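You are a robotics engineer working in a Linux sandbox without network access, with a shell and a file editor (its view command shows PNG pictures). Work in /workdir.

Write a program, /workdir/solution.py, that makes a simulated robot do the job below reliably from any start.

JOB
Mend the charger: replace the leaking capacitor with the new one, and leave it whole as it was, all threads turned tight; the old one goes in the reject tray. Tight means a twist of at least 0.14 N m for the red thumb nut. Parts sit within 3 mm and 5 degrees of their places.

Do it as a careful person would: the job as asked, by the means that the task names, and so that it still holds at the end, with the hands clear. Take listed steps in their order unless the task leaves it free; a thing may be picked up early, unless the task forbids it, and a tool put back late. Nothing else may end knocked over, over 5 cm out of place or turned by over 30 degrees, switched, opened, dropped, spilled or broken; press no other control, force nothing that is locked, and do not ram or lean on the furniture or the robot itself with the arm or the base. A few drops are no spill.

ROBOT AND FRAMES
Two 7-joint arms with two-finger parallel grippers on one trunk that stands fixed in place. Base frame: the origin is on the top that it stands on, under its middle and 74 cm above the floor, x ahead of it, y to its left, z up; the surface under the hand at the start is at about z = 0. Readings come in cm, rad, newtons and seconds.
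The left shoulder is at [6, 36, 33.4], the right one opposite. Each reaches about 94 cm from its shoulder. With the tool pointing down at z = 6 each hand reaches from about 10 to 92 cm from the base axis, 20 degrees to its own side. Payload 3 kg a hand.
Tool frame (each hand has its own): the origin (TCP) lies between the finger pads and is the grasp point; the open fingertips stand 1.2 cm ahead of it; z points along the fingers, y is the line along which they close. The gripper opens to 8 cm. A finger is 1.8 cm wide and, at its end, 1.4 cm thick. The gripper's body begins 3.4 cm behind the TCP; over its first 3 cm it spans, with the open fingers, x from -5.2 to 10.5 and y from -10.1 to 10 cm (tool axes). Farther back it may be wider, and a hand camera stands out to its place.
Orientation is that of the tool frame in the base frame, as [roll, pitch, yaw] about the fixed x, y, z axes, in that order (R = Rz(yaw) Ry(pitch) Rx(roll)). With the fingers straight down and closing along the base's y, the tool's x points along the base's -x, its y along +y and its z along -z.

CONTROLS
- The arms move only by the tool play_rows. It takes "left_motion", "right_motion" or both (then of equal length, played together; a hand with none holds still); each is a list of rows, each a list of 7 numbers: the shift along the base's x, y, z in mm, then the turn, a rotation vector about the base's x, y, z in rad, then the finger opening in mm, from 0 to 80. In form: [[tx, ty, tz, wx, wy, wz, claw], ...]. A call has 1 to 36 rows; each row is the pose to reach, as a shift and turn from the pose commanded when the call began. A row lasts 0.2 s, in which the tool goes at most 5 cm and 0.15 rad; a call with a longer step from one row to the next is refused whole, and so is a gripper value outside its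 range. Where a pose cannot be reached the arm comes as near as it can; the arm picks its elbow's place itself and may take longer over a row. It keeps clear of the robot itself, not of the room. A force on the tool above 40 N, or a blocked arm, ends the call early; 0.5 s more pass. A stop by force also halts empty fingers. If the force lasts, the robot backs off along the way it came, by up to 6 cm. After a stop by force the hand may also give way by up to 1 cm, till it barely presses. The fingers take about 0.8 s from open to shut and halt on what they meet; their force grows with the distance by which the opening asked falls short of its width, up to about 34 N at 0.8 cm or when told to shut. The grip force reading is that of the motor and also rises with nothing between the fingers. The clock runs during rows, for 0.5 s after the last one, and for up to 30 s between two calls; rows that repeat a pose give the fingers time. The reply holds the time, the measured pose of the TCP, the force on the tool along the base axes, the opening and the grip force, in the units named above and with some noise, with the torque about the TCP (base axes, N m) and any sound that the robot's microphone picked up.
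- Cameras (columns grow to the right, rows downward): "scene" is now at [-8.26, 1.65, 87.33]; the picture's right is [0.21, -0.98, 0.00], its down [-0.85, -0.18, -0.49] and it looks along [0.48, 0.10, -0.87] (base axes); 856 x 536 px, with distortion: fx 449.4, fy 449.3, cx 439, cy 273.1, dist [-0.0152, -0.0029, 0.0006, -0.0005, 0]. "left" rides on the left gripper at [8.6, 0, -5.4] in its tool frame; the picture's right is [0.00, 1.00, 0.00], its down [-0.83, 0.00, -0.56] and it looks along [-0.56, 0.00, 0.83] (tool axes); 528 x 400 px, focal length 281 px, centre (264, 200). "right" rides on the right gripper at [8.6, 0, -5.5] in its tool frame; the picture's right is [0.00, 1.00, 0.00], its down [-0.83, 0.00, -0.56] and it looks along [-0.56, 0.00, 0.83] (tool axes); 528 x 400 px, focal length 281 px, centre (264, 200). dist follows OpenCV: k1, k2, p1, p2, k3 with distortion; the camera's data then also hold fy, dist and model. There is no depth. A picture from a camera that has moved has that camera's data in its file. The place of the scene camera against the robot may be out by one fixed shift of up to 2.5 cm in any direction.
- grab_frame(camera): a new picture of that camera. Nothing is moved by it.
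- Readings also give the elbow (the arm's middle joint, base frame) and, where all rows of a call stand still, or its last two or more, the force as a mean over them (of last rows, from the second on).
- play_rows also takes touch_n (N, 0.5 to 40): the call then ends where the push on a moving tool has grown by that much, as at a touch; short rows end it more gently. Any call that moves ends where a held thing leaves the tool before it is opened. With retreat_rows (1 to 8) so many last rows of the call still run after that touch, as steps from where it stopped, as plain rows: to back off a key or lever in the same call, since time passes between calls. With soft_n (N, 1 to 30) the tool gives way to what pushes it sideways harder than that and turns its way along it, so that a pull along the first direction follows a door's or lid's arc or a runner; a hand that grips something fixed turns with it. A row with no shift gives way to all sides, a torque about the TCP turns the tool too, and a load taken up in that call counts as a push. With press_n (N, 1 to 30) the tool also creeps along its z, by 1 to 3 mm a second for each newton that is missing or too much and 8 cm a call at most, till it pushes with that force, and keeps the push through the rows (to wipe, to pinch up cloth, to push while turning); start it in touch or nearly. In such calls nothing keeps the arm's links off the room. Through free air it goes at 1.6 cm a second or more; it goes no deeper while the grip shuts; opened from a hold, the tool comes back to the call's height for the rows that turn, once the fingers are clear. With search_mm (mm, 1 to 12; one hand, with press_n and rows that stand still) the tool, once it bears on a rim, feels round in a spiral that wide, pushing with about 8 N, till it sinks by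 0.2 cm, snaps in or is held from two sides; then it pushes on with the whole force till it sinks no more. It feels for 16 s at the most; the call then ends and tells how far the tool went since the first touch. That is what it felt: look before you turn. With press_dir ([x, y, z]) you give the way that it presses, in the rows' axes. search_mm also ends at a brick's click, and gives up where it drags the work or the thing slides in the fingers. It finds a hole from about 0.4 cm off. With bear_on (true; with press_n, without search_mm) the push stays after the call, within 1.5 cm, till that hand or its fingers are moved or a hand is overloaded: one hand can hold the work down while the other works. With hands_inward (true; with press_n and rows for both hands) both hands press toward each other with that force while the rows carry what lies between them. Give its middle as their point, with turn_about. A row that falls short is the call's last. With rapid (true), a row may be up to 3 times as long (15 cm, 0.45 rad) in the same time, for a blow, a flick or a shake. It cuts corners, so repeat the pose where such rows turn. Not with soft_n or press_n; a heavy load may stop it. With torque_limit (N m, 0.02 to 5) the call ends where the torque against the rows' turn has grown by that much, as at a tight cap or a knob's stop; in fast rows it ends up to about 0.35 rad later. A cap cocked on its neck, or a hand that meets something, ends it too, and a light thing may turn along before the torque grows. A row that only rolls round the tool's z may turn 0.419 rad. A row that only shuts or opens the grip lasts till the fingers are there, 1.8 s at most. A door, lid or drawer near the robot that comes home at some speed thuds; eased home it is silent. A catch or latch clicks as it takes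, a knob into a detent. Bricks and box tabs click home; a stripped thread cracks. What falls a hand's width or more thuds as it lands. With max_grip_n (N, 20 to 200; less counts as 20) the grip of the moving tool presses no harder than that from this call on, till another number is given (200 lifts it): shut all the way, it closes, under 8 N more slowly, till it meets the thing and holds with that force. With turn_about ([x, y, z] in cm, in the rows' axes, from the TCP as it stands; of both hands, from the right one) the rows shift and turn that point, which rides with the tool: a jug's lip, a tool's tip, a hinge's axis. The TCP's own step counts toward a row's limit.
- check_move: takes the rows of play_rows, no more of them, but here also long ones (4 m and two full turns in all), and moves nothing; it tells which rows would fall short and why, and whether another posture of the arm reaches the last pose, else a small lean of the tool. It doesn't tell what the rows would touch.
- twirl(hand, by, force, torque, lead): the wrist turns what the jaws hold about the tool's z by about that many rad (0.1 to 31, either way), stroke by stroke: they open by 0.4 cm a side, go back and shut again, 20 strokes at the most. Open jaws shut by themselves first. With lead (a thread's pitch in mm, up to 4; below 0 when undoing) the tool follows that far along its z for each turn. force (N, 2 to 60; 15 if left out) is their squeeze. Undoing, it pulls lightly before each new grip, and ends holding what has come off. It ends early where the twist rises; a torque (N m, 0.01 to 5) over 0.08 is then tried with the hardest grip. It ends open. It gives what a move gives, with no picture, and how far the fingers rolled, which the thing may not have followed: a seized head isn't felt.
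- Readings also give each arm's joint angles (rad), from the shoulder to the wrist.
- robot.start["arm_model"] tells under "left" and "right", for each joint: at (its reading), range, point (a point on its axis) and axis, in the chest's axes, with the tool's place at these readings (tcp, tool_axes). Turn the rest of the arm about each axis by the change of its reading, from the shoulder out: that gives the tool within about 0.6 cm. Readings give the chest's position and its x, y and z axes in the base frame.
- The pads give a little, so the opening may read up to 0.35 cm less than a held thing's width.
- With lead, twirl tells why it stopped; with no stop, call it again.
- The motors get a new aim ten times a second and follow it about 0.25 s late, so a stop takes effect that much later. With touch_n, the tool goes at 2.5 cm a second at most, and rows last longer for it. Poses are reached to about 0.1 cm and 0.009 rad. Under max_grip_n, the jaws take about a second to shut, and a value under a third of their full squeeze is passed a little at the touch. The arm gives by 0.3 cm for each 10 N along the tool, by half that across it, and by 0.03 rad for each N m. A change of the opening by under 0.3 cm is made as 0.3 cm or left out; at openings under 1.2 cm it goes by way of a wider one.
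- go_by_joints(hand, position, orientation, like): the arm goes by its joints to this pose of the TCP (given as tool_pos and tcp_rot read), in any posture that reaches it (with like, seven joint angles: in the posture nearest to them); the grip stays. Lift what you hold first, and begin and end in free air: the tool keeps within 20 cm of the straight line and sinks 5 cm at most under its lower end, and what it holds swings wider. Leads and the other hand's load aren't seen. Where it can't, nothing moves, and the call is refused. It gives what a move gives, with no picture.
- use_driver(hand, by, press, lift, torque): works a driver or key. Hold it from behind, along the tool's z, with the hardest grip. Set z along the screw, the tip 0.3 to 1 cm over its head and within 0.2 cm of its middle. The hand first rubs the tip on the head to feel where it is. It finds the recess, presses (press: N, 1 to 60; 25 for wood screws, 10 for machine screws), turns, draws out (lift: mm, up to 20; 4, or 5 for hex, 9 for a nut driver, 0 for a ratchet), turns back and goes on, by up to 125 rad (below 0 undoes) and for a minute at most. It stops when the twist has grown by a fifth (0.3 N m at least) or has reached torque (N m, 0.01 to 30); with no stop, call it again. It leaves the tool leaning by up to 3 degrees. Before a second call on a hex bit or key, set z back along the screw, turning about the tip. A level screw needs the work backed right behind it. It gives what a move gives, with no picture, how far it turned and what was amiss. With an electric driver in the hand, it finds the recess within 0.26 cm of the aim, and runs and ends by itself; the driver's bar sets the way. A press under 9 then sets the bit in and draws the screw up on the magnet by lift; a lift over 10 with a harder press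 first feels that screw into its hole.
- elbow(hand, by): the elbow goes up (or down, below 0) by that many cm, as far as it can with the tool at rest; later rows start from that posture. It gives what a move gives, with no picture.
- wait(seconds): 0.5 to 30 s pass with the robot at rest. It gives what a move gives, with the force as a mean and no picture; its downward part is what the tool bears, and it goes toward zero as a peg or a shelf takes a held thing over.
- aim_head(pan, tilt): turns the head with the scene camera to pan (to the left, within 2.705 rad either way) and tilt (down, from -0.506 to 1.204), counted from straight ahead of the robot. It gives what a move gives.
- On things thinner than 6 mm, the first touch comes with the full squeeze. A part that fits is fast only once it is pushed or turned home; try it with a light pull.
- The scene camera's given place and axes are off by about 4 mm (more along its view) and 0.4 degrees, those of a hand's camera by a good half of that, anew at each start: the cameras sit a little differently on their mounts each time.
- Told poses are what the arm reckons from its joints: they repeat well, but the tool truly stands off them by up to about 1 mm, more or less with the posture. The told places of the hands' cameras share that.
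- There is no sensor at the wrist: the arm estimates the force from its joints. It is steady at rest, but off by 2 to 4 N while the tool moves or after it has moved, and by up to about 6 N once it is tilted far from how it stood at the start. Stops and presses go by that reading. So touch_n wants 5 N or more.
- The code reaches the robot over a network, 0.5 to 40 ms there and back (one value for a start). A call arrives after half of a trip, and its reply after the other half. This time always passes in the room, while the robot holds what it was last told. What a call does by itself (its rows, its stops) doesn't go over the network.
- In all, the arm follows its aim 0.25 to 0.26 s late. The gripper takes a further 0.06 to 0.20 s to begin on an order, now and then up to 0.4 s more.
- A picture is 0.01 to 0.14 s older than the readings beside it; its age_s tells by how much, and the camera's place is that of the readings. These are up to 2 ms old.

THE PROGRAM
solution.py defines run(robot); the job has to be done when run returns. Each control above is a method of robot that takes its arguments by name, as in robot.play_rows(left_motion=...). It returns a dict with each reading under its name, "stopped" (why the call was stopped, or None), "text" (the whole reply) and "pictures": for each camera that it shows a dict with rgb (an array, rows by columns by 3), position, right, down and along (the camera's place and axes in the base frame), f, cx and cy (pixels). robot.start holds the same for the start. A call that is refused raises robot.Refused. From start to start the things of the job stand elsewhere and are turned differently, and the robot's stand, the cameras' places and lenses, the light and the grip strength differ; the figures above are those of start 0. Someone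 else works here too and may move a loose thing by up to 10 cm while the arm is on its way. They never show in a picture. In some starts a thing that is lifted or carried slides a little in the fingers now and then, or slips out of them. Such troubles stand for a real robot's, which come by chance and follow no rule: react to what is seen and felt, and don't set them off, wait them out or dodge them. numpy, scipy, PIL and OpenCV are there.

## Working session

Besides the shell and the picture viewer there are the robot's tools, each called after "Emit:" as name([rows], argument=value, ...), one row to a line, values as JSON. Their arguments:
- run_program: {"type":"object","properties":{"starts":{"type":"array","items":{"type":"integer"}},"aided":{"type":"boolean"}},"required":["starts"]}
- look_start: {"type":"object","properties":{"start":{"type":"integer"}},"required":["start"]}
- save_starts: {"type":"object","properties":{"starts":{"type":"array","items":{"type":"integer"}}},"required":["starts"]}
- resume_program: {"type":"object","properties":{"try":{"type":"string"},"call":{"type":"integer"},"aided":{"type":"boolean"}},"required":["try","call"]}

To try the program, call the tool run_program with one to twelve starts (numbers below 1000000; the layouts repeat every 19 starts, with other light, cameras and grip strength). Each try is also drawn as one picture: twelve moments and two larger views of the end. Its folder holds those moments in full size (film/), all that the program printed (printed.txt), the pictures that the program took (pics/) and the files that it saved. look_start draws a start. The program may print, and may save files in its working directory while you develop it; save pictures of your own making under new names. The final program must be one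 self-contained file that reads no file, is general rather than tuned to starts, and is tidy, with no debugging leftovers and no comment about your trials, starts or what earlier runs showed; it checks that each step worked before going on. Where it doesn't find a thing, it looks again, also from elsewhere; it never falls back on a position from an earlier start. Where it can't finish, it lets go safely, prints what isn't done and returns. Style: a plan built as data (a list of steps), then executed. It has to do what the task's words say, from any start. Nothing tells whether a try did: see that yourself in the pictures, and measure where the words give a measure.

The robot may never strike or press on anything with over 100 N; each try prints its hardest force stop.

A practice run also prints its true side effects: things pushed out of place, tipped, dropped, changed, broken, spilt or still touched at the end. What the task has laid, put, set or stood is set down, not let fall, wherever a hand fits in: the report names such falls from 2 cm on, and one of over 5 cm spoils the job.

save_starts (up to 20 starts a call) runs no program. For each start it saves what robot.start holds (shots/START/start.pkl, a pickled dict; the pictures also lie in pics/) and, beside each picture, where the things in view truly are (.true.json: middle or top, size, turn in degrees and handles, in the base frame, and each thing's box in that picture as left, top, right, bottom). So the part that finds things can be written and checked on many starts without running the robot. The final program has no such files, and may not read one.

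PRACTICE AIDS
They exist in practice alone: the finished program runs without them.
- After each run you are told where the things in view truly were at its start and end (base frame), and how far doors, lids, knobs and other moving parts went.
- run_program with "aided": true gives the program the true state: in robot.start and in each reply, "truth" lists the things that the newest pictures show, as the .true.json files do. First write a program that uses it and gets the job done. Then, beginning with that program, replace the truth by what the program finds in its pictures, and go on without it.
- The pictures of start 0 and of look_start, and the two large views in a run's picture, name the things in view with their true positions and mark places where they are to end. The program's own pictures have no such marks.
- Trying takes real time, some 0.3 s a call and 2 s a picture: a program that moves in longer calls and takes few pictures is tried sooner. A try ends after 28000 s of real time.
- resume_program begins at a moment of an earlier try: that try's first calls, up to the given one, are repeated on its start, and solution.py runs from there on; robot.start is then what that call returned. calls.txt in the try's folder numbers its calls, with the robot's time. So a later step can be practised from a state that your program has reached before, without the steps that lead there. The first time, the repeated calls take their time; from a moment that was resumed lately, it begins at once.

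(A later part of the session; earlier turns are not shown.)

```bash
cd /workdir && cat src/e_find.py src/e_grasp.py
```

```text
# ---------------------------------------------------------------- spotting parts

ON_BENCH = (0.7, 0.7, 0, 0, 0, 0.15)
ANYWHERE = (0.7, 0.7, 0.7, 0.2, 0.2, 0.2)
BASES = (((0, 0), 5.0), ((6, 36), 11.5), ((6, -36), 11.5))
LOOK_ALIKE = {"brown": ("orange", None)}    # the tray, and the charger's brass and coil
CELL, CORNER = 0.5, np.array([-4.0, -40.0])
GRID = CORNER + CELL * np.dstack(np.meshgrid(np.arange(140), np.arange(210), indexing="ij"))


def footing(pose):
    """The level frame at the origin of a pose."""
    return shift(*place_of(pose))


def blobs(view, colour):
    """The convex outlines of the patches of a colour."""
    mask = (view.mask(colour) & ~view.hidden).view(np.uint8)
    mask = cv2.morphologyEx(mask, cv2.MORPH_OPEN, np.ones((2, 2), np.uint8))
    contours, _ = cv2.findContours(mask, cv2.RETR_LIST, cv2.CHAIN_APPROX_SIMPLE)
    return [cv2.convexHull(contour)[:, 0].astype(np.float32) for contour in contours
            if cv2.contourArea(contour) > 40 and cv2.contourArea(contour, True) < 0]


def centroid(polygon):
    moments = cv2.moments(polygon)
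    return np.array([moments["m10"], moments["m01"]]) / max(moments["m00"], 1e-6)


def guesses(view, kind, floors):
    """Rough poses in which a part would cover one of the blobs of its colour.

    floors holds the levels that it may lie on, each with a mask of where that level is.
    """
    colour, index = kind.mark

    def shape(pose):
        pixels = np.clip(view.project(carry(pose, kind.patches[index].corners)), -5000, 5000)
        return pixels[hull_of(pixels)].astype(np.float32)

    for blob, rest, (floor, extent) in itertools.product(blobs(view, colour), kind.rests, floors):
        middle = carry(rest, kind.patches[index].corners).mean(axis=0)
        spot, area = view.at_level(centroid(blob), floor + middle[2]), cv2.contourArea(blob)
        if not values_at(extent, spot[None], beyond=False)[0]:
            continue
        poses = [level(*spot, yaw) @ shift(*-middle) @ rest for yaw in np.arange(0, math.pi, deg(7.5))]
        if not 0.4 < area / max(cv2.contourArea(shape(poses[0])), 1.0) < 2.5:
            continue
        common = np.array([cv2.intersectConvexConvex(blob, shape(pose))[0] for pose in poses])
        overlap = common / (area + np.array([cv2.contourArea(shape(pose)) for pose in poses]) - common)
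        if overlap.max() > 0.45:
            yield from lookalikes(kind, poses[overlap.argmax()])


def lookalikes(kind, pose):
    """A pose and those with the same rough outline: turned end for end, or rolled over."""
    middle = middle_of(kind, pose)
    ends = [pose, shift(*middle) @ turn(z=math.pi) @ shift(*-middle) @ pose]
    if is_lying(pose):
        return [end @ turn(z=deg(roll)) for end in ends for roll in range(0, 180 if kind.period else 1, 45)]
    return ends if kind.period > math.pi else ends[:1]


def shape_of(thing, riders):
    """The patches of a thing and of the parts that ride on it."""
    return thing.kind.patches + [patch._replace(corners=carry(part.offset, patch.corners))
                                 for part in riders for patch in part.kind.patches]


class Bench:
    """What is known of the bench: the things of the job, and where there is room."""

    def __init__(self):
        self.charger, self.tray = Part("charger", CHARGER), Part("reject tray", TRAY)
        self.parts = {name: Part(name, kind, seat) for name, (kind, seat) in STACK.items()}
        for part in self.parts.values():
            if part.kind is not NEW_CAPACITOR:
                part.carrier, part.offset = self.charger, part.seat
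        self.heights = np.full(GRID.shape[:2], 30.0, np.float32)

    def riders(self, thing):
        return [part for part in self.parts.values() if part.carrier is thing]

    def placed(self):
        """The things whose places on the bench or the charger are known."""
        return [thing for thing in (self.charger, self.tray, *self.parts.values())
                if thing.offset is not None and not isinstance(thing.carrier, Arm)]

    def floors(self):
        """The levels that a part may have fallen on: the low parts of the bench, and the tops of things."""
        tops = [(solid[:, 2].max(), cells_under(solid, margin=2)) for thing in self.placed()
                if thing is not self.tray for solid in thing.solids]
        return [(0.0, self.relief() < 10)] + tops

    def fits(self, thing, poses, views, slack, reaches=(14, 8, 4, 2)):
        """Fits of a thing to the views from each of the poses, the best first; none sinks into the bench."""
        patches = shape_of(thing, self.riders(thing))
        fits = (fit(patches, pose, views, slack, footing(pose), reaches=reaches) for pose in poses)
        return sorted((found for found in fits if found.support and lowest(thing.kind, found.pose) > -0.3),
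                      key=lambda found: -found.merit)

    def without_doubles(self, thing, view):
        """A view without what other things show of the colour by which this one is spotted."""
        colours = LOOK_ALIKE.get(thing.kind.mark[0], thing.kind.mark[:1])
        return view.ignoring([carry(other.pose, patch.corners) for other in self.placed() if other is not thing
                              for patch in other.kind.patches if patch.colour in colours], margin=3)

    def sightings(self, thing, views, near=None):
        """The fits of a thing wherever the views may show it, the likeliest first.

        A part that has been lost may lie on top of other things, or, less likely, lean against them.
        """
        views = [self.without_doubles(thing, view) for view in views]
        fallen = thing.seat is not None and thing.last_seen is not None
        floors = self.floors() if fallen else [(0.0, np.ones(GRID.shape[:2], bool))]
        poses = [pose for view in views for pose in guesses(view, thing.kind, floors)
                 if near is None or math.dist(middle_of(thing.kind, pose)[:2], near[:2]) < 6]
        fits = self.fits(thing, poses, views, ON_BENCH)
        if fallen:
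            leaning = self.fits(thing, [found.pose for found in fits[:6]], views, ANYWHERE)
            fits += [found._replace(merit=0.8 * found.merit) for found in leaning]
        return sorted(fits, key=lambda found: -found.merit)

    def follow(self, thing, view):
        """Tell whether a view shows a thing about where it is known to be, and note its exact pose."""
        fits = self.fits(thing, lookalikes(thing.kind, thing.pose), [view], ON_BENCH)
        is_there = bool(fits) and fits[0].support > 0.6
        if is_there:
            thing.offset = fits[0].pose
        return is_there

    def follow_round(self, part, view):
        """Follow the loose parts beside a part, which may have been pushed along with it."""
        for other in self.parts.values():
            if other.is_loose and 0 < math.dist(other.middle, part.middle) < 8 and not self.follow(other, view):
                fits = self.sightings(other, [view], near=other.middle)
                other.offset = fits[0].pose if fits and fits[0].support > 0.7 else other.offset

    def note(self, view):
        """Lower the height map wherever the view shows free air with the mat behind it."""
        bare = view.bare_mat()
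        for z in (0, 1, 2, 3, 4, 5, 7, 10):
            free = view.read(bare, view.project(np.dstack([GRID, np.full(GRID.shape[:2], z)])))
            self.heights[free] = np.minimum(self.heights[free], z)

    def relief(self, without=None):
        """The height map, with the known things drawn in at their present places.

        Views from above cannot bound the height of narrow things such as leads; they count as low.
        """
        wide = cv2.morphologyEx(self.heights, cv2.MORPH_OPEN, np.ones((15, 15), np.uint8))
        heights = cv2.dilate(np.maximum(wide, np.minimum(self.heights, 2.5)), np.ones((3, 3), np.uint8))
        solids = [(thing, solid) for thing in self.placed() for solid in thing.solids]
        for _, solid in solids:
            heights[cells_under(solid, margin=3)] = 0
        for centre, radius in BASES:
            heights[np.linalg.norm(GRID - centre, axis=2) < radius] = 30
        return piled_up(heights, [solid for thing, solid in solids if thing is not without])


def cells_under(solid, margin):
    mask = np.zeros(GRID.shape[:2], np.uint8)
    cells = ((solid[hull_of(solid[:, :2]), :2] - CORNER) / CELL).round().astype(np.int32)
    cv2.fillConvexPoly(mask, cells[:, ::-1].copy(), 1)
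    return cv2.dilate(mask, np.ones((3, 3), np.uint8), iterations=margin) > 0


def piled_up(relief, solids):
    for solid in solids:
        relief = np.maximum(relief, cells_under(solid, margin=1) * (solid[:, 2].max() + 0.2))
    return relief


def values_at(layer, points, beyond):
    """What a map of the bench holds under the points."""
    cells = ((points[:, :2] - CORNER) / CELL).round().astype(int)
    inside = ((cells >= 0) & (cells < layer.shape)).all(axis=1)
    return np.where(inside, layer[tuple((cells * inside[:, None]).T)], beyond)


def dips(relief, points):
    """How deep each point dips into a height map."""
    return np.maximum(values_at(relief, points, beyond=30) - np.maximum(points[:, 2], 0), 0)


# ---------------------------------------------------------------- grasps

# How the tool may lean about the line along which it closes; beyond, its camera or motor meets the bench.
LEANS = [turn(y=deg(lean)) @ FLIP for lean in sorted(range(-25, 46, 5), key=abs)]
TOPPLING = deg(22)  # the tilt from which a part that is let go still settles upright
FIT, PASS, MOVE = "fit it", "pass it over", "move it"

Grasp = namedtuple("Grasp", "arm tool width use")


def gripping(kind, pose, spot, yaw, lean=0.0, aside=0.0):
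    """The tool pose at a spot of a loose part, high enough for the fingertips to clear what it lies on."""
    x, y, z = carry(pose, spot) + [0, 0, 0.2 * is_lying(pose)]
    least = lowest(kind, pose) + 1.2 * math.cos(lean) + 0.9 * abs(math.sin(lean)) + 0.25
    return level(x, y, max(z, least), yaw) @ shift(aside) @ turn(y=lean) @ FLIP


def is_passed_over(kind, pose):
    """Whether a part that lies so is best taken by the left hand and handed to the right."""
    return kind in (NEW_CAPACITOR, SLEEVE) and abs(pose[2, 2]) < 0.2


def proper_grasp(kind, pose):
    """The tool pose that leads to fitting a loose part with the least ado."""
    heading = heading_of(kind, pose)
    if is_passed_over(kind, pose):
        return gripping(kind, pose, min(pinch.spot for pinch in kind.pinches), heading)
    return gripping(kind, pose, kind.pinches[0].spot, heading, deg(45) * is_lying(pose))


def all_grasps(kind, pose):
    """Tool poses that grip a loose part, each with the fingers' gap and whether it is the grip for fitting."""
    heading, on_end = heading_of(kind, pose), kind.is_round and abs(pose[2, 2]) > 0.97
    for pinch, angle, lean, aside in itertools.product(
            kind.pinches, range(0, 360, 30 if on_end else 180), (0, 25, -25, 45), (0, 0.5, -0.5)):
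        if not (on_end and pinch.lengthwise):
            yaw = heading + deg(angle + 90 * pinch.lengthwise)
            is_plain = pinch is kind.pinches[0] and lean == aside == 0 and (on_end or angle == 0)
            yield (gripping(kind, pose, pinch.spot, yaw, deg(lean), aside), pinch.width,
                   is_plain and tilt_of(pose) < deg(5) and kind is not NEW_CAPACITOR)


def least_tilt(hold):
    """How near to upright the hand can bring a part that it holds so."""
    return min(tilt_of(lean @ hold) for lean in LEANS)


def grounded(kind, pose):
    """The pose shifted so that the part touches the bench with its middle over the origin."""
    return shift(*-middle_of(kind, pose)[:2], -lowest(kind, pose)) @ pose


def landing(kind, hold):
    """The pose over the origin in which a part that is held so is let go, and the one that it comes to rest in."""
    poses, rest = [lean @ hold for lean in LEANS], kind.rests[0]
    if is_lying(rest) or (kind.is_round and least_tilt(hold) > TOPPLING):
        pose, rest = min(poses, key=lambda pose: round(abs(pose[2, 2]), 1)), next(filter(is_lying, kind.rests))
    else:
        pose = min(poses, key=tilt_of)
    heading = 0.0 if kind.is_round and not is_lying(rest) else heading_of(kind, pose)
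    return grounded(kind, turn(z=-heading) @ pose), rest


def awkwardness(arm, tool, width, relief):
    """How badly a tool pose suits an arm and its open hand; zero if there is room all round."""
    return arm.strain(tool) + dips(relief, carry(tool, hand_points(width + PLAY))).sum()


def finger_room(kind, pose):
    """The strip of mat where the fingers go round a part."""
    return carry(proper_grasp(kind, pose), box(0.7, (kind.width + PLAY) / 2 + 1.5, (0, 0))) * [1, 1, 0]
```

```bash
cd /workdir && sed -n 1,330p src/f_work.py
```

```text
# ---------------------------------------------------------------- the work

def camera_at(x, y, z, yaw, tilt=0.0):
    """The tool pose that brings the camera to a place, looking ahead along the yaw."""
    return level(x, y, z, yaw) @ turn(y=tilt) @ FLIP @ shift(-8.6, 0, 5.45)


AHEAD = deg(90)     # the right hand's handiest yaw
LOOKOUTS = [camera_at(x, y, z, deg(yaw), deg(tilt)) for x, y, z, yaw, tilt in (
    (26, -6, 40, 90, 25), (30, 17, 35, 90, 5), (38, 12, 35, 180, 10),
    (36, -10, 35, 180, 10), (34, 26, 33, 150, 10), (16, 12, 36, 30, 15), (40, 0, 38, 90, 20))]
CALIBRATION = ((225, 8, 23.5), (180, 7, 26), (135, 9, 23.5), (45, 7, 26), (5, 8, 23.5), (90, 11, 23.5))
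HAND_OVER = level(38, 0, 28, -AHEAD) @ turn(y=deg(-45)) @ FLIP
AS_GRIPPED = (0.04, 0.2, 1.0, 0.01, 0.01, 0.01)
PASSED_OVER = (0.3, 0.2, 1.0, 0.01, 0.01, 0.01)
SWAYING = (0.5, 0.2, 1.0, 0.01, 0.15, 0.01)
SKEW = deg(35)      # the hand's turn from the line of the studs that clears them at the socket
TOUCH = 7.0         # N
LEAD = 0.8          # mm a turn
THREAD = 0.5        # how far a nut rises till it leaves its thread
SNUG = 0.2          # N m at which the running down of a nut ends
TIGHT = 0.2         # N m that a nut has to bear: 0.14, and a margin for the wrist's coarse reading
ENTRY = {NEW_CAPACITOR: SOCKET_TOP + 0.7, BOARD: STUD_TOP, SLEEVE: STUD_TOP, GUARD: STUD_TOP - 1.45, NUT: STUD_TOP}


class Mender:
    """The steps of the job."""

    def __init__(self, robot):
        station = Station(robot)
        self.left = Arm(station, "left", RESTING, deg(-15), [0.0, deg(65), deg(130)])
        self.right = Arm(station, "right", TRAVEL, deg(35), [deg(20), deg(-35)])
        self.bench = Bench()

    # ------------------------------------------------------------ looking

    def call_on(self, arm):
        """Get one arm ready for work, with the other at rest."""
        (self.left if arm is self.right else self.right).retire()
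        arm.wake()

    def can_reach(self, arm, pose):
        self.call_on(arm)
        return arm.can_reach(pose)

    def look(self, arm):
        """A view beyond what the hand holds."""
        return arm.look().ignoring(arm.load.solids if arm.load else [])

    def look_from(self, arm, pose):
        self.call_on(arm)
        arm.fly(pose)
        view = self.look(arm)
        self.bench.note(view)
        return view

    def views_of(self, spot, back):
        """Views of a spot from several sides, each from so far back, taken as they are asked for."""
        for arm, angle in itertools.product((self.right, self.left), (0, 60, -60, 30, -30, 90, -90, 120, -120)):
            yaw = deg(angle) + (AHEAD if arm is self.right else 0.0)
            pose = level(*spot[:2], 0, yaw) @ camera_at(-back, 0, TRAVEL + 5.5, 0)
            if not arm.strain(pose) and self.can_reach(arm, pose):
                yield self.look_from(arm, pose)

    def lookouts(self, thing):
        """Views for a search, first of the place where a thing was lost and then of the whole bench."""
        if thing.last_seen is not None:
            yield from itertools.islice(self.views_of(place_of(thing.last_seen), 8.0), 3)
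        yield from (self.look_from(self.right, pose) for pose in LOOKOUTS if self.can_reach(self.right, pose))

    def search(self, thing):
        """Look for a thing whose place is not known, going close to whatever may be it; return the last view."""
        examined = []
        for lookout in self.lookouts(thing):
            for sighting in self.bench.sightings(thing, [lookout]):
                spot = middle_of(thing.kind, sighting.pose)
                if sighting.support > 0.4 and all(math.dist(spot[:2], other[:2]) > 3 for other in examined):
                    examined.append(spot)
                    view = self.examine(thing, spot)
                    if view:
                        return view
        raise Astray(f"the {thing.name} is nowhere to be seen")

    def examine(self, thing, spot):
        """Measure from two sides how a thing lies at a spot; return the last view if it is truly there."""
        earlier = []
        for view in itertools.islice(self.views_of(spot, 5.0 + radius_of(thing.kind)), 3):
            for other in earlier:
                fits = self.bench.sightings(thing, [other, view], near=spot) if other.arm is view.arm else []
                if fits and fits[0].support > 0.55:
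                    thing.is_found_at(fits[0].pose)
                    return view
            earlier.append(view)
        return None

    def find(self, thing):
        """Measure from close by where a thing lies, searching for it if it has gone; return the last view."""
        if thing.offset is not None:
            for view in itertools.islice(self.views_of(thing.middle, 3.0 + radius_of(thing.kind)), 2):
                if self.bench.follow(thing, view):
                    return view
            thing.lose()
        return self.search(thing)

    def confirm(self, thing, view):
        """The pose in which a view shows a thing that should not have moved since it was found."""
        fits = self.bench.fits(thing, [thing.pose], [view], ON_BENCH, reaches=(20, 10, 5, 2))
        if not fits or fits[0].support < 0.3 or np.greater(apart(thing.pose, fits[0].pose), (1.0, 0.35)).any():
            raise Trouble(f"the {thing.name} is not where it was")
        return fits[0].pose

    def gauge(self, part):
        """Measure how a part sits in the right hand, where it may have slid; return the view beyond it."""
        view, patches = self.right.look(), BARREL if part.kind is NEW_CAPACITOR else part.kind.patches
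        slack = {NUT: AS_GRIPPED, SLEEVE: AS_GRIPPED, NEW_CAPACITOR: PASSED_OVER}.get(part.kind, SWAYING)
        for slack in (slack, SWAYING):
            found = max((fit(patches, raised(part.pose, -slid), [view], slack, self.right.pose, reaches=(14, 8, 4, 2))
                         for slid in (0, 0.7, 1.4, -0.5)), key=lambda found: found.support)
            if found.support > 0.55:
                break
        if found.support < 0.4:
            raise Trouble(f"the {part.name} was not seen in the fingers")
        part.rides_on(self.right, found.pose)
        return view.ignoring(part.solids)

    def gauge_blades(self, part):
        """Measure with the left camera how the blades of a held capacitor stand."""
        view = self.left.look()
        poses = [part.pose @ turn(z=deg(roll)) for roll in range(0, 180, 15)]
        ends = [fit(BLADE_END, pose, [view], (0.3, 0.3, 0.3, 0.02, 0.02, 2.0)) for pose in poses]
        tips = [fit(BLADE_TIPS, end.pose, [view], (0.1, 0.1, 0.1, 0, 0, 2.0), reaches=(4, 3, 3, 2)) for end in ends]
        found = max(tips, key=lambda found: found.support)
        if found.support < 0.55:
            raise Trouble(f"the blades of the {part.name} were not seen")
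        part.rides_on(part.carrier, found.pose)

    # ------------------------------------------------------------ picking and placing

    def hover(self, arm, tool, part):
        """Fly to a place over a tool pose from which the hand can feel its way down."""
        depth = dips(self.bench.relief(without=part), carry(tool, hand_points(arm.opening))).max()
        arm.fly(raised(tool, np.clip(TRAVEL - tool[2, 3], 4.0, 4.0 + depth)))

    def close_on(self, arm, part, tool, width):
        """Bring the open fingers round a part and shut them on it."""
        if arm.move(tool @ shift(z=-0.3), stride=0.6, touch=TOUCH + 2):
            raise Trouble(f"the fingers met something on their way to the {part.name}")
        arm.settle(tool)
        if not -0.3 < arm.grip(width - SQUEEZE) - width < 0.8:
            arm.grip(width + PLAY)
            raise Trouble(f"the fingers missed the {part.name}")

    def take(self, arm, part):
        """Note that a part is in the fingers, which square it and centre it between them."""
        hold = inverse(arm.pose) @ part.pose
        closing = hold[1, :3]
        face = unit(closing * [1, 1, 0] if part.kind.is_round and abs(closing[2]) < 0.7 else closing.round())
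        hold = turn(*np.cross(hold[:3, :3] @ face, [0, 1, 0])) @ hold
        part.carrier, part.offset, arm.load = arm, shift(y=-middle_of(part.kind, hold)[1]) @ hold, part

    def release(self, part, carrier):
        """Let go of a part, which then rides on the carrier, and draw the hand back."""
        arm = part.carrier
        part.rides_on(carrier, part.pose)
        arm.load = None
        arm.grip(arm.opening + SQUEEZE + PLAY)
        arm.move(arm.pose @ shift(z=-3.0), stride=1.5)

    def choose_grasp(self, part, detour):
        """The handiest grasp of a loose part; detour is the cost of one that only serves to move it."""
        kind, relief = part.kind, self.bench.relief(without=part)
        own = piled_up(np.zeros_like(relief), part.solids)
        grasps = [Grasp(arm, tool, width, FIT if fits and arm is self.right else MOVE)
                  for tool, width, fits in all_grasps(kind, part.pose) for arm in (self.right, self.left)]
        if is_passed_over(kind, part.pose):
            grasps.append(Grasp(self.left, proper_grasp(kind, part.pose), kind.width, PASS))

        def cost(arm, tool, width, use):
            total = 3 * (awkwardness(arm, tool, width, relief) + dips(own, carry(tool, HAND_BODY)).sum())
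            total += 10 * sum(np.less(apart(tool, missed), (1.5, 0.3)).all() for missed in part.missed)
            if use is MOVE:
                tilt = 0.0 if is_lying(kind.rests[0]) else least_tilt(inverse(tool) @ part.pose)
                total += detour + 15 * tilt + 2 * tilt_of(tool @ FLIP) + math.dist(tool[:2, 3], part.middle[:2])
            return total

        ranking = sorted(((cost(*grasp), grasp) for grasp in grasps),
                         key=lambda pair: (pair[0] // 5, pair[1].arm is self.left, pair[0]))
        for price, grasp in ranking[:80]:
            if price < 150 and self.can_reach(grasp.arm, grasp.tool):
                return grasp
        raise Astray(f"neither hand can get at the {part.name}")

    def pick_up(self, part, detour=10):
        """Lift a loose part, after a last look that it is still there; tell what the grasp is good for."""
        self.bench.follow_round(part, self.find(part))
        arm, tool, width, use = self.choose_grasp(part, detour)
        part.missed.append(tool)
        arm.grip(width + PLAY)
        self.hover(arm, tool, part)
        pose = self.confirm(part, arm.look())
        tool, part.offset = pose @ inverse(part.pose) @ tool, pose
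        self.close_on(arm, part, tool, width)
        part.missed.clear()
        self.take(arm, part)
        self.lift(part)
        return use

    def lift(self, part):
        """Raise a held part straight up, feeling its way as long as it may be on the studs.

        A nut is unscrewed as it rises, or the mouth of its thread would hold it back.
        """
        arm, charger = part.carrier, self.bench.charger
        rise = STUD_TOP + 0.5 - part.pose[2, 3]
        if part.kind in (OLD_CAPACITOR, NEW_CAPACITOR):
            arm.move(raised(arm.pose, 1.5), stride=0.4)
        elif 0 < rise < 6 and math.dist(part.middle[:2], charger.pose[:2, 3]) < 8:
            room = np.clip(arm.roll_at(arm.pose) + ROLL, 0, 0.9)
            twist, stride = (-room, 0.1) if part.kind is NUT else (0.0, 0.4)
            if arm.move(raised(arm.pose, rise) @ turn(z=twist), stride=stride, touch=2 * TOUCH):
                self.release(part, charger)
                part.offset = part.seat
                raise Trouble(f"the {part.name} is stuck")
        arm.move(at_height(arm.pose, TRAVEL))

    def lower(self, part, target, onto=None):
        """Bring a held part down on what lies under the target pose; it may have slid in the fingers."""
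        arm = part.carrier
        goal = target @ inverse(part.offset)
        self.hover(arm, goal, part)
        if onto:
            self.confirm(onto, self.look(arm))
        if arm.move(raised(goal, 2.0), stride=0.6, touch=TOUCH + 2):
            raise Trouble(f"something lies where the {part.name} was to go")
        if not arm.move(raised(goal, -0.8), stride=0.15, touch=TOUCH):
            raise Trouble(f"the {part.name} met nothing to stand on")

    def free_places(self, part, rest, margin=0, tolerance=0):
        """Level frames on the bare mat from which a part that rests so can be fetched, the handiest first."""
        kind, charger, relief = part.kind, self.bench.charger, self.bench.relief(without=part)
        for other in self.bench.parts.values():
            for pose in (other.parking, other.offset if other.is_loose else None):
                if other is not part and pose is not None:
                    handled_meanwhile = other.seat[2, 3] <= part.seat[2, 3]
                    strips = [finger_room(other.kind, pose)] if handled_meanwhile else []
                    relief = piled_up(relief, solids_of(other.kind, pose) + strips)
        relief = cv2.dilate(relief, np.ones((2 * margin + 1,) * 2, np.uint8))
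        x, y = np.abs(np.vstack(solids_of(kind, rest))[:, :2]).max(axis=0) + 0.7
        area = np.array(lattice(np.linspace(-x, x, int(3 * x)), np.linspace(-y, y, int(3 * y)), 0))
        near = carry(charger.pose, [12, 6, 0] if x > 5 else [-24, 0, 0]) if part.parking is None else part.parking[:3, 3]
        free = (relief == 0) & (GRID[..., 0] > 11) & (GRID[..., 0] < charger.pose[0, 3] + 11)
        arm, yaw = (self.left, 0.0) if is_passed_over(kind, rest) else (self.right, AHEAD)
        tool = proper_grasp(kind, rest)
        spots = itertools.product(GRID[::2, ::2][free[::2, ::2]], np.radians((0, 30, -30, 60, -60, 90, -90)))
        for spot, angle in sorted(spots, key=lambda pair: math.dist(pair[0], near[:2]) + 6 * abs(pair[1])):
            place = level(*spot, 0, yaw + angle)
            spare = tolerance - dips(relief, carry(place, area)).sum()
            if spare >= 0 and awkwardness(arm, place @ tool, kind.width, relief) <= spare:
                yield place

    def choose_place(self, part, pose, rest):
        """A free place where a held part can be let go in this pose; for want of one, the board goes on the guard."""
        arm, relief, guard = part.carrier, self.bench.relief(), self.bench.parts["guard"]
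        for tolerance in (0, 3, 15):
            places = self.free_places(part, rest, tolerance=tolerance)
            if part.kind is BOARD and guard.is_loose:
                places = itertools.chain(places, [raised(guard.pose, length_of(GUARD))])
            tools = ((place, place @ pose @ inverse(part.offset)) for place in places)
            handy = (pair for pair in tools if awkwardness(arm, pair[1], arm.opening + SQUEEZE, relief) <= tolerance)
            for place, tool in itertools.islice(handy, 40):
                if self.can_reach(arm, tool):
                    return place
        raise Trouble(f"there is no room for the {part.name}")

    def set_down(self, part):
        """Put a held part on a free place, upright if it will stand, and see how it has come to rest."""
        arm, (pose, rest) = part.carrier, landing(part.kind, part.offset)
        place = self.choose_place(part, pose, rest)
        self.lower(part, place @ pose, onto=self.bench.parts["guard"] if place[2, 3] > 1 else None)
        self.release(part, None)
        part.offset = place @ rest
        if not self.bench.follow(part, arm.look()):
            self.find(part)

    def get_hold_of(self, part):
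        """Get a part into either hand, from wherever it is."""
        if part.carrier is self.bench.charger:
            self.detach(part)
        elif part.carrier is None:
            self.pick_up(part)

    def fetch(self, part):
        """Get a loose part into the right hand, held as it is needed for fitting."""
        for detour in (10, 40, 40, 40):
            use = self.pick_up(part, detour)
            if use is PASS:
                self.pass_over(part)
            if use is not MOVE:
                return
            self.set_down(part)
        raise Trouble(f"the {part.name} cannot be taken the right way")

    def pass_over(self, part):
        """Give a part that the left hand holds crosswise to the right hand, top first."""
        left, right = self.left, self.right
        left.fly(HAND_OVER)
        if part.kind is NEW_CAPACITOR:
            self.gauge_blades(part)
        along = -part.pose[:3, 2]
        across = unit(np.cross(along, left.pose[:3, 2]))
        facing = part.pose @ shift(z=length_of(part.kind) - 0.35)
        facing[:3, :3] = np.array([np.cross(across, along), across, along]).T
        skew = yaw_of(FLIP @ inverse(facing) @ part.pose)
        roll = min(np.radians(range(-35, 36, 5)), key=lambda roll: abs(abs(wrap(skew + roll, math.pi)) - SKEW) + abs(roll) / 2)
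        grasp = facing @ turn(z=roll if part.kind.period else 0.0)
        right.grip(part.kind.width + PLAY)
        right.move(grasp @ shift(z=-10), grasp @ shift(z=-3))
        self.close_on(right, part, grasp, part.kind.width)
        self.take(right, part)
        left.load = None
        left.grip(part.kind.width + PLAY)
        left.move(left.pose @ shift(1.0, 0, -1.5), stride=1.0)
        if part.kind is NEW_CAPACITOR:
            self.gauge_blades(part)
        self.part_hands()
        self.call_on(right)

    def part_hands(self):
```

```bash
cd /workdir && sed -n 330,560p src/f_work.py; cat src/g_plan.py
```

```text
    def part_hands(self):
        """Draw the empty hand away if the two have met."""
        if apart(self.left.pose, self.right.pose)[0] < 8:
            arm, way = (self.left, shift(4.0, 0, -4.0)) if self.right.load else (self.right, shift(z=-10.0))
            arm.move(arm.pose @ way, stride=1.5)

    def recover(self):
        """Bring the hands into free air after a trouble, and note a part that has left the fingers."""
        for arm in (self.right, self.left):
            if arm.has_lost_load():
                arm.load.lose()
                arm.load = None
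            if arm.load is None and arm.opening < arm.gap - 0.3:
                arm.grip(min(arm.gap + PLAY, 8.0))
            if arm.pose[2, 3] < TRAVEL - 1 and arm.load:
                self.lift(arm.load)
            elif arm.pose[2, 3] < TRAVEL - 1:
                back = arm.pose @ shift(z=-3.0)
                arm.move(back, at_height(back, max(TRAVEL, back[2, 3])), stride=1.0)
        self.part_hands()

    def give_up(self):
        """Put down whatever is in the hands, and take them away."""
        self.recover()
        for arm in (self.right, self.left):
            if arm.load:
                self.set_down(arm.load)
        self.stand_back()

    # ------------------------------------------------------------ steps

    def survey(self):
        """Find the charger, the tray and the new capacitor, and see where the mat is bare."""
        views = [self.look_from(self.right, lookout) for lookout in LOOKOUTS[:4]]
        for thing in (self.bench.charger, self.bench.tray, self.bench.parts["new capacitor"]):
            fits = (found for view in views for found in self.bench.sightings(thing, [view]))
            thing.offset = next((found.pose for found in fits if found.support > 0.5), None)
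            if thing.offset is None:
                self.search(thing)

    def calibrate(self):
        """Learn how the right camera sits on its mount, by viewing the charger from all round."""
        charger = self.bench.charger
        if charger.offset is None:
            self.search(charger)
        x, y, _ = place_of(charger.pose)
        poses = [level(x, y, 0, deg(yaw)) @ camera_at(-back, 0, z, 0) for yaw, back, z in CALIBRATION]
        views = [self.look_from(self.right, pose) for pose in poses if not self.right.strain(pose)]
        patches = shape_of(charger, self.bench.riders(charger))
        found = fit(patches, charger.pose, views, ON_BENCH, mount_slack=(0.3,) * 3 + (0.005,) * 3,
                    reaches=(20, 10, 5, 3, 2))
        if found.support < 0.7:
            charger.offset = None
            raise Trouble("the views of the charger do not agree")
        charger.offset, self.right.mount = found.pose, found.mount

    def share_out_the_mat(self):
        """Keep a place free for each part that will have to be put down, the large ones first."""
        for name in ("guard", "new capacitor", "first nut", "second nut", "first sleeve", "second sleeve", "board"):
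            part = self.bench.parts[name]
            rest = part.kind.rests[0]
            poses = (place @ rest for margin in (1, 0) for place in self.free_places(part, rest, margin))
            part.parking = next((pose for pose in itertools.islice(poses, 30)
                                 if is_lying(pose) or self.right.can_reach(proper_grasp(part.kind, pose))), None)

    def unscrew(self, part, grasp):
        """Turn a nut till it comes off its thread or will turn no more, and keep hold of it."""
        arm = self.right
        for _ in range(6):
            reply = arm.twirl(-31, lead=-LEAD)
            if reply["stopped"]:
                part.offset = raised(part.seat, THREAD)
                if "still held" not in reply["text"]:
                    arm.grip(part.kind.width + PLAY)
                    self.close_on(arm, part, raised(grasp, THREAD), part.kind.width)
                return
            arm.settle(at_height(grasp, min(arm.pose[2, 3], grasp[2, 3] + THREAD)))
        raise Trouble(f"the {part.name} does not come off")

    def detach(self, part):
        """Take a part off the charger."""
        arm, charger = self.right, self.bench.charger
        self.find(charger)
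        grasp = part.pose @ level(0, 0, part.kind.grip, -SKEW if part.kind is OLD_CAPACITOR else 0.0) @ FLIP
        arm.grip(part.kind.width + PLAY)
        arm.fly(at_height(grasp, STUD_TOP + 3))
        self.check_charger(arm.look())
        self.close_on(arm, part, grasp, part.kind.width)
        if part.kind is NUT:
            self.unscrew(part, grasp)
        self.take(arm, part)
        self.lift(part)
        arm.fly(at_height(grasp, TRAVEL))

    def check_charger(self, view):
        charger = self.bench.charger
        if apart(charger.pose, self.confirm(charger, view))[0] > 0.5:
            raise Trouble("the charger has moved")

    def take_off(self, name):
        """Take a part off the charger and put it on the mat; a small one that has gone astray can wait."""
        part = self.bench.parts[name]
        try:
            self.get_hold_of(part)
        except Astray as trouble:
            if part.carrier is not None or not part.kind.is_round:
                raise
            print(f"For now {trouble}.")
        else:
            self.set_down(part)

    def gather(self):
        """Fetch from the bare charger, or from wherever else, the parts that went astray."""
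        for part in self.bench.parts.values():
            if part.kind in (NUT, SLEEVE) and not (part.is_loose and lowest(part.kind, part.pose) < 0.5):
                self.get_hold_of(part)
                self.set_down(part)

    def is_tray_filled(self):
        """Whether something shows in the tray."""
        view = self.find(self.bench.tray)
        mouth = view.cover([carry(self.bench.tray.pose, box(5.0, 4.0, (2.8, 2.8)))]) & ~view.hidden
        return (mouth & ~view.mask("red") & ~view.mask("orange")).sum() > 0.035 * mouth.sum()

    def place_in_tray(self, part):
        """The pose in which a held capacitor lies on the floor of the tray, or leans on it ready to lie down."""
        arm, tray, relief = part.carrier, self.bench.tray, self.bench.relief()
        yaws = sorted(np.arange(4) * math.pi / 2 + yaw_of(tray.pose), key=lambda yaw: abs(wrap(yaw - AHEAD)))
        poses = [grounded(part.kind, lean @ part.offset) for lean in LEANS]
        poses = [shift(*-pose[:2, 3] - 1.5 * unit(pose[:2, 2])) @ pose for pose in poses if abs(pose[2, 2]) < 0.95]
        targets = [level(*tray.pose[:2, 3], 0.5, yaw) @ pose for yaw in yaws for pose in poses[:4]]
        for target in sorted(targets, key=lambda target: awkwardness(
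                arm, target @ inverse(part.offset), arm.opening + SQUEEZE, relief)):
            if self.can_reach(arm, target @ inverse(part.offset)):
                return target
        raise Trouble("the hand does not get to the tray")

    def discard(self, name):
        """Pull the old capacitor and lay it in the tray."""
        part, tray = self.bench.parts[name], self.bench.tray
        if self.is_tray_filled() and part.carrier is None:
            return
        self.get_hold_of(part)
        self.lower(part, self.place_in_tray(part), onto=tray)
        self.release(part, None)
        part.lose()
        if not self.is_tray_filled():
            raise Trouble(f"the {name} is not in the tray")

    def line_up(self, part):
        """Bring a part just over its studs or its socket, and tell the tool pose that seats it."""
        arm, charger = self.right, self.bench.charger
        if part.carrier is not None:
            self.get_hold_of(part)
            self.set_down(part)
        self.find(charger)
        self.fetch(part)
        spin = yaw_of(FLIP @ part.offset)
        part.offset = part.offset @ turn(z=(wrap(spin, part.kind.period) if part.kind.period else 0.0) - spin)
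        seat = charger.pose @ part.seat
        arm.fly(at_height(seat, STUD_TOP + 2.0) @ inverse(part.offset))
        self.check_charger(self.gauge(part))
        over = at_height(seat, ENTRY[part.kind] + 0.4) @ inverse(part.offset)
        if arm.move(raised(over, 0.3), stride=0.6, touch=TOUCH + 2):
            raise Trouble(f"the {part.name} met something on its way down")
        arm.settle(over)
        return seat @ inverse(part.offset)

    def slide_home(self, part, goal):
        """Lower a part till it bears, and tell how far it then stands over its seat."""
        if not self.right.move(raised(goal, -1.0), stride=0.15, touch=TOUCH + 3):
            raise Trouble(f"the {part.name} met no seat")
        return part.pose[2, 3] - part.seat[2, 3]

    def thread_on(self, part, proud):
        """Slide a part down the studs till it stands no more than so much over its seat."""
        goal = self.line_up(part)
        if self.slide_home(part, goal) > proud:
            self.right.stand(press_n=8, search_mm=3)
            if self.slide_home(part, at_height(self.right.pose, goal[2, 3])) > proud:
                raise Trouble(f"the {part.name} does not go down")

    def leave_fitted(self, part):
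        self.release(part, self.bench.charger)
        part.offset, part.parking = part.seat, None

    def put_back(self, name):
        """Put a part onto the studs."""
        part = self.bench.parts[name]
        self.thread_on(part, proud=0.3)
        self.leave_fitted(part)

    def plug_in(self, name):
        """Push the new capacitor into the socket till it snaps in."""
        part, arm = self.bench.parts[name], self.right
        self.slide_home(part, self.line_up(part))
        if not any("snap" in arm.stand(press_n=force, search_mm=3)["text"] for force in (20, 28)):
            raise Trouble(f"the {name} does not snap into the socket")
        self.leave_fitted(part)

    def screw_on(self, name):
        """Put a nut on its stud, run it down and turn it tight."""
        part, arm, charger = self.bench.parts[name], self.right, self.bench.charger
        self.thread_on(part, proud=0.8)
        seated = charger.pose @ part.seat @ shift(z=part.kind.grip) @ FLIP
        height = part.pose[2, 3] + part.kind.grip - 0.1
        part.carrier, part.offset, part.parking, arm.load = charger, part.seat, None, None
        arm.grip(part.kind.width + PLAY)
        rolled = 0.0
        for _ in range(7):
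            arm.settle(at_height(seated, max(height, seated[2, 3])))
            reply = arm.twirl(31, lead=LEAD, torque=SNUG)
            rolled, height = rolled + abs(reply["fingers rolled"]), arm.pose[2, 3]
            if "twist" in reply["text"] and rolled > 25:
                arm.settle(seated)
                if arm.wring() >= TIGHT:
                    arm.move(raised(arm.pose, 3.0))
                    return
        raise Trouble(f"the {name} does not get tight")

    def stand_back(self):
        """Take both hands away."""
        for arm in (self.right, self.left):
            arm.retire()


# ---------------------------------------------------------------- the plan

Step = namedtuple("Step", "words action part", defaults=(None,))

PLAN = [
    Step("look over the bench", Mender.survey),
    Step("measure the camera's mount", Mender.calibrate),
    Step("choose where to put the parts down", Mender.share_out_the_mat),
    Step("undo the first thumb nut", Mender.take_off, "first nut"),
    Step("undo the second thumb nut", Mender.take_off, "second nut"),
    Step("lift off the guard", Mender.take_off, "guard"),
    Step("lift off the first sleeve", Mender.take_off, "first sleeve"),
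    Step("lift off the second sleeve", Mender.take_off, "second sleeve"),
    Step("lift off the board", Mender.take_off, "board"),
    Step("put the leaking capacitor in the reject tray", Mender.discard, "old capacitor"),
    Step("gather what has gone astray", Mender.gather),
    Step("plug in the new capacitor", Mender.plug_in, "new capacitor"),
    Step("put the board back", Mender.put_back, "board"),
    Step("put the second sleeve back", Mender.put_back, "second sleeve"),
    Step("put the first sleeve back", Mender.put_back, "first sleeve"),
    Step("put the guard back", Mender.put_back, "guard"),
    Step("turn the second thumb nut tight", Mender.screw_on, "second nut"),
    Step("turn the first thumb nut tight", Mender.screw_on, "first nut"),
    Step("take the hands away", Mender.stand_back),
]
TRIES = 6


def carry_out(mender, step):
    """Do one step, trying again after a trouble; tell whether it is done."""
    for attempt in range(TRIES):
        try:
            if attempt:
                mender.recover()
            step.action(mender, *([step.part] if step.part else []))
            return True
        except Trouble as trouble:
            print(f"While trying to {step.words}: {trouble}.")
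    return False


def run(robot):
    mender = Mender(robot)
    for number, step in enumerate(PLAN):
        if not carry_out(mender, step):
            print("Not done: " + "; ".join(left.words for left in PLAN[number:]) + ".")
            carry_out(mender, Step("let go", Mender.give_up))
            return
    print("The charger is mended.")
```

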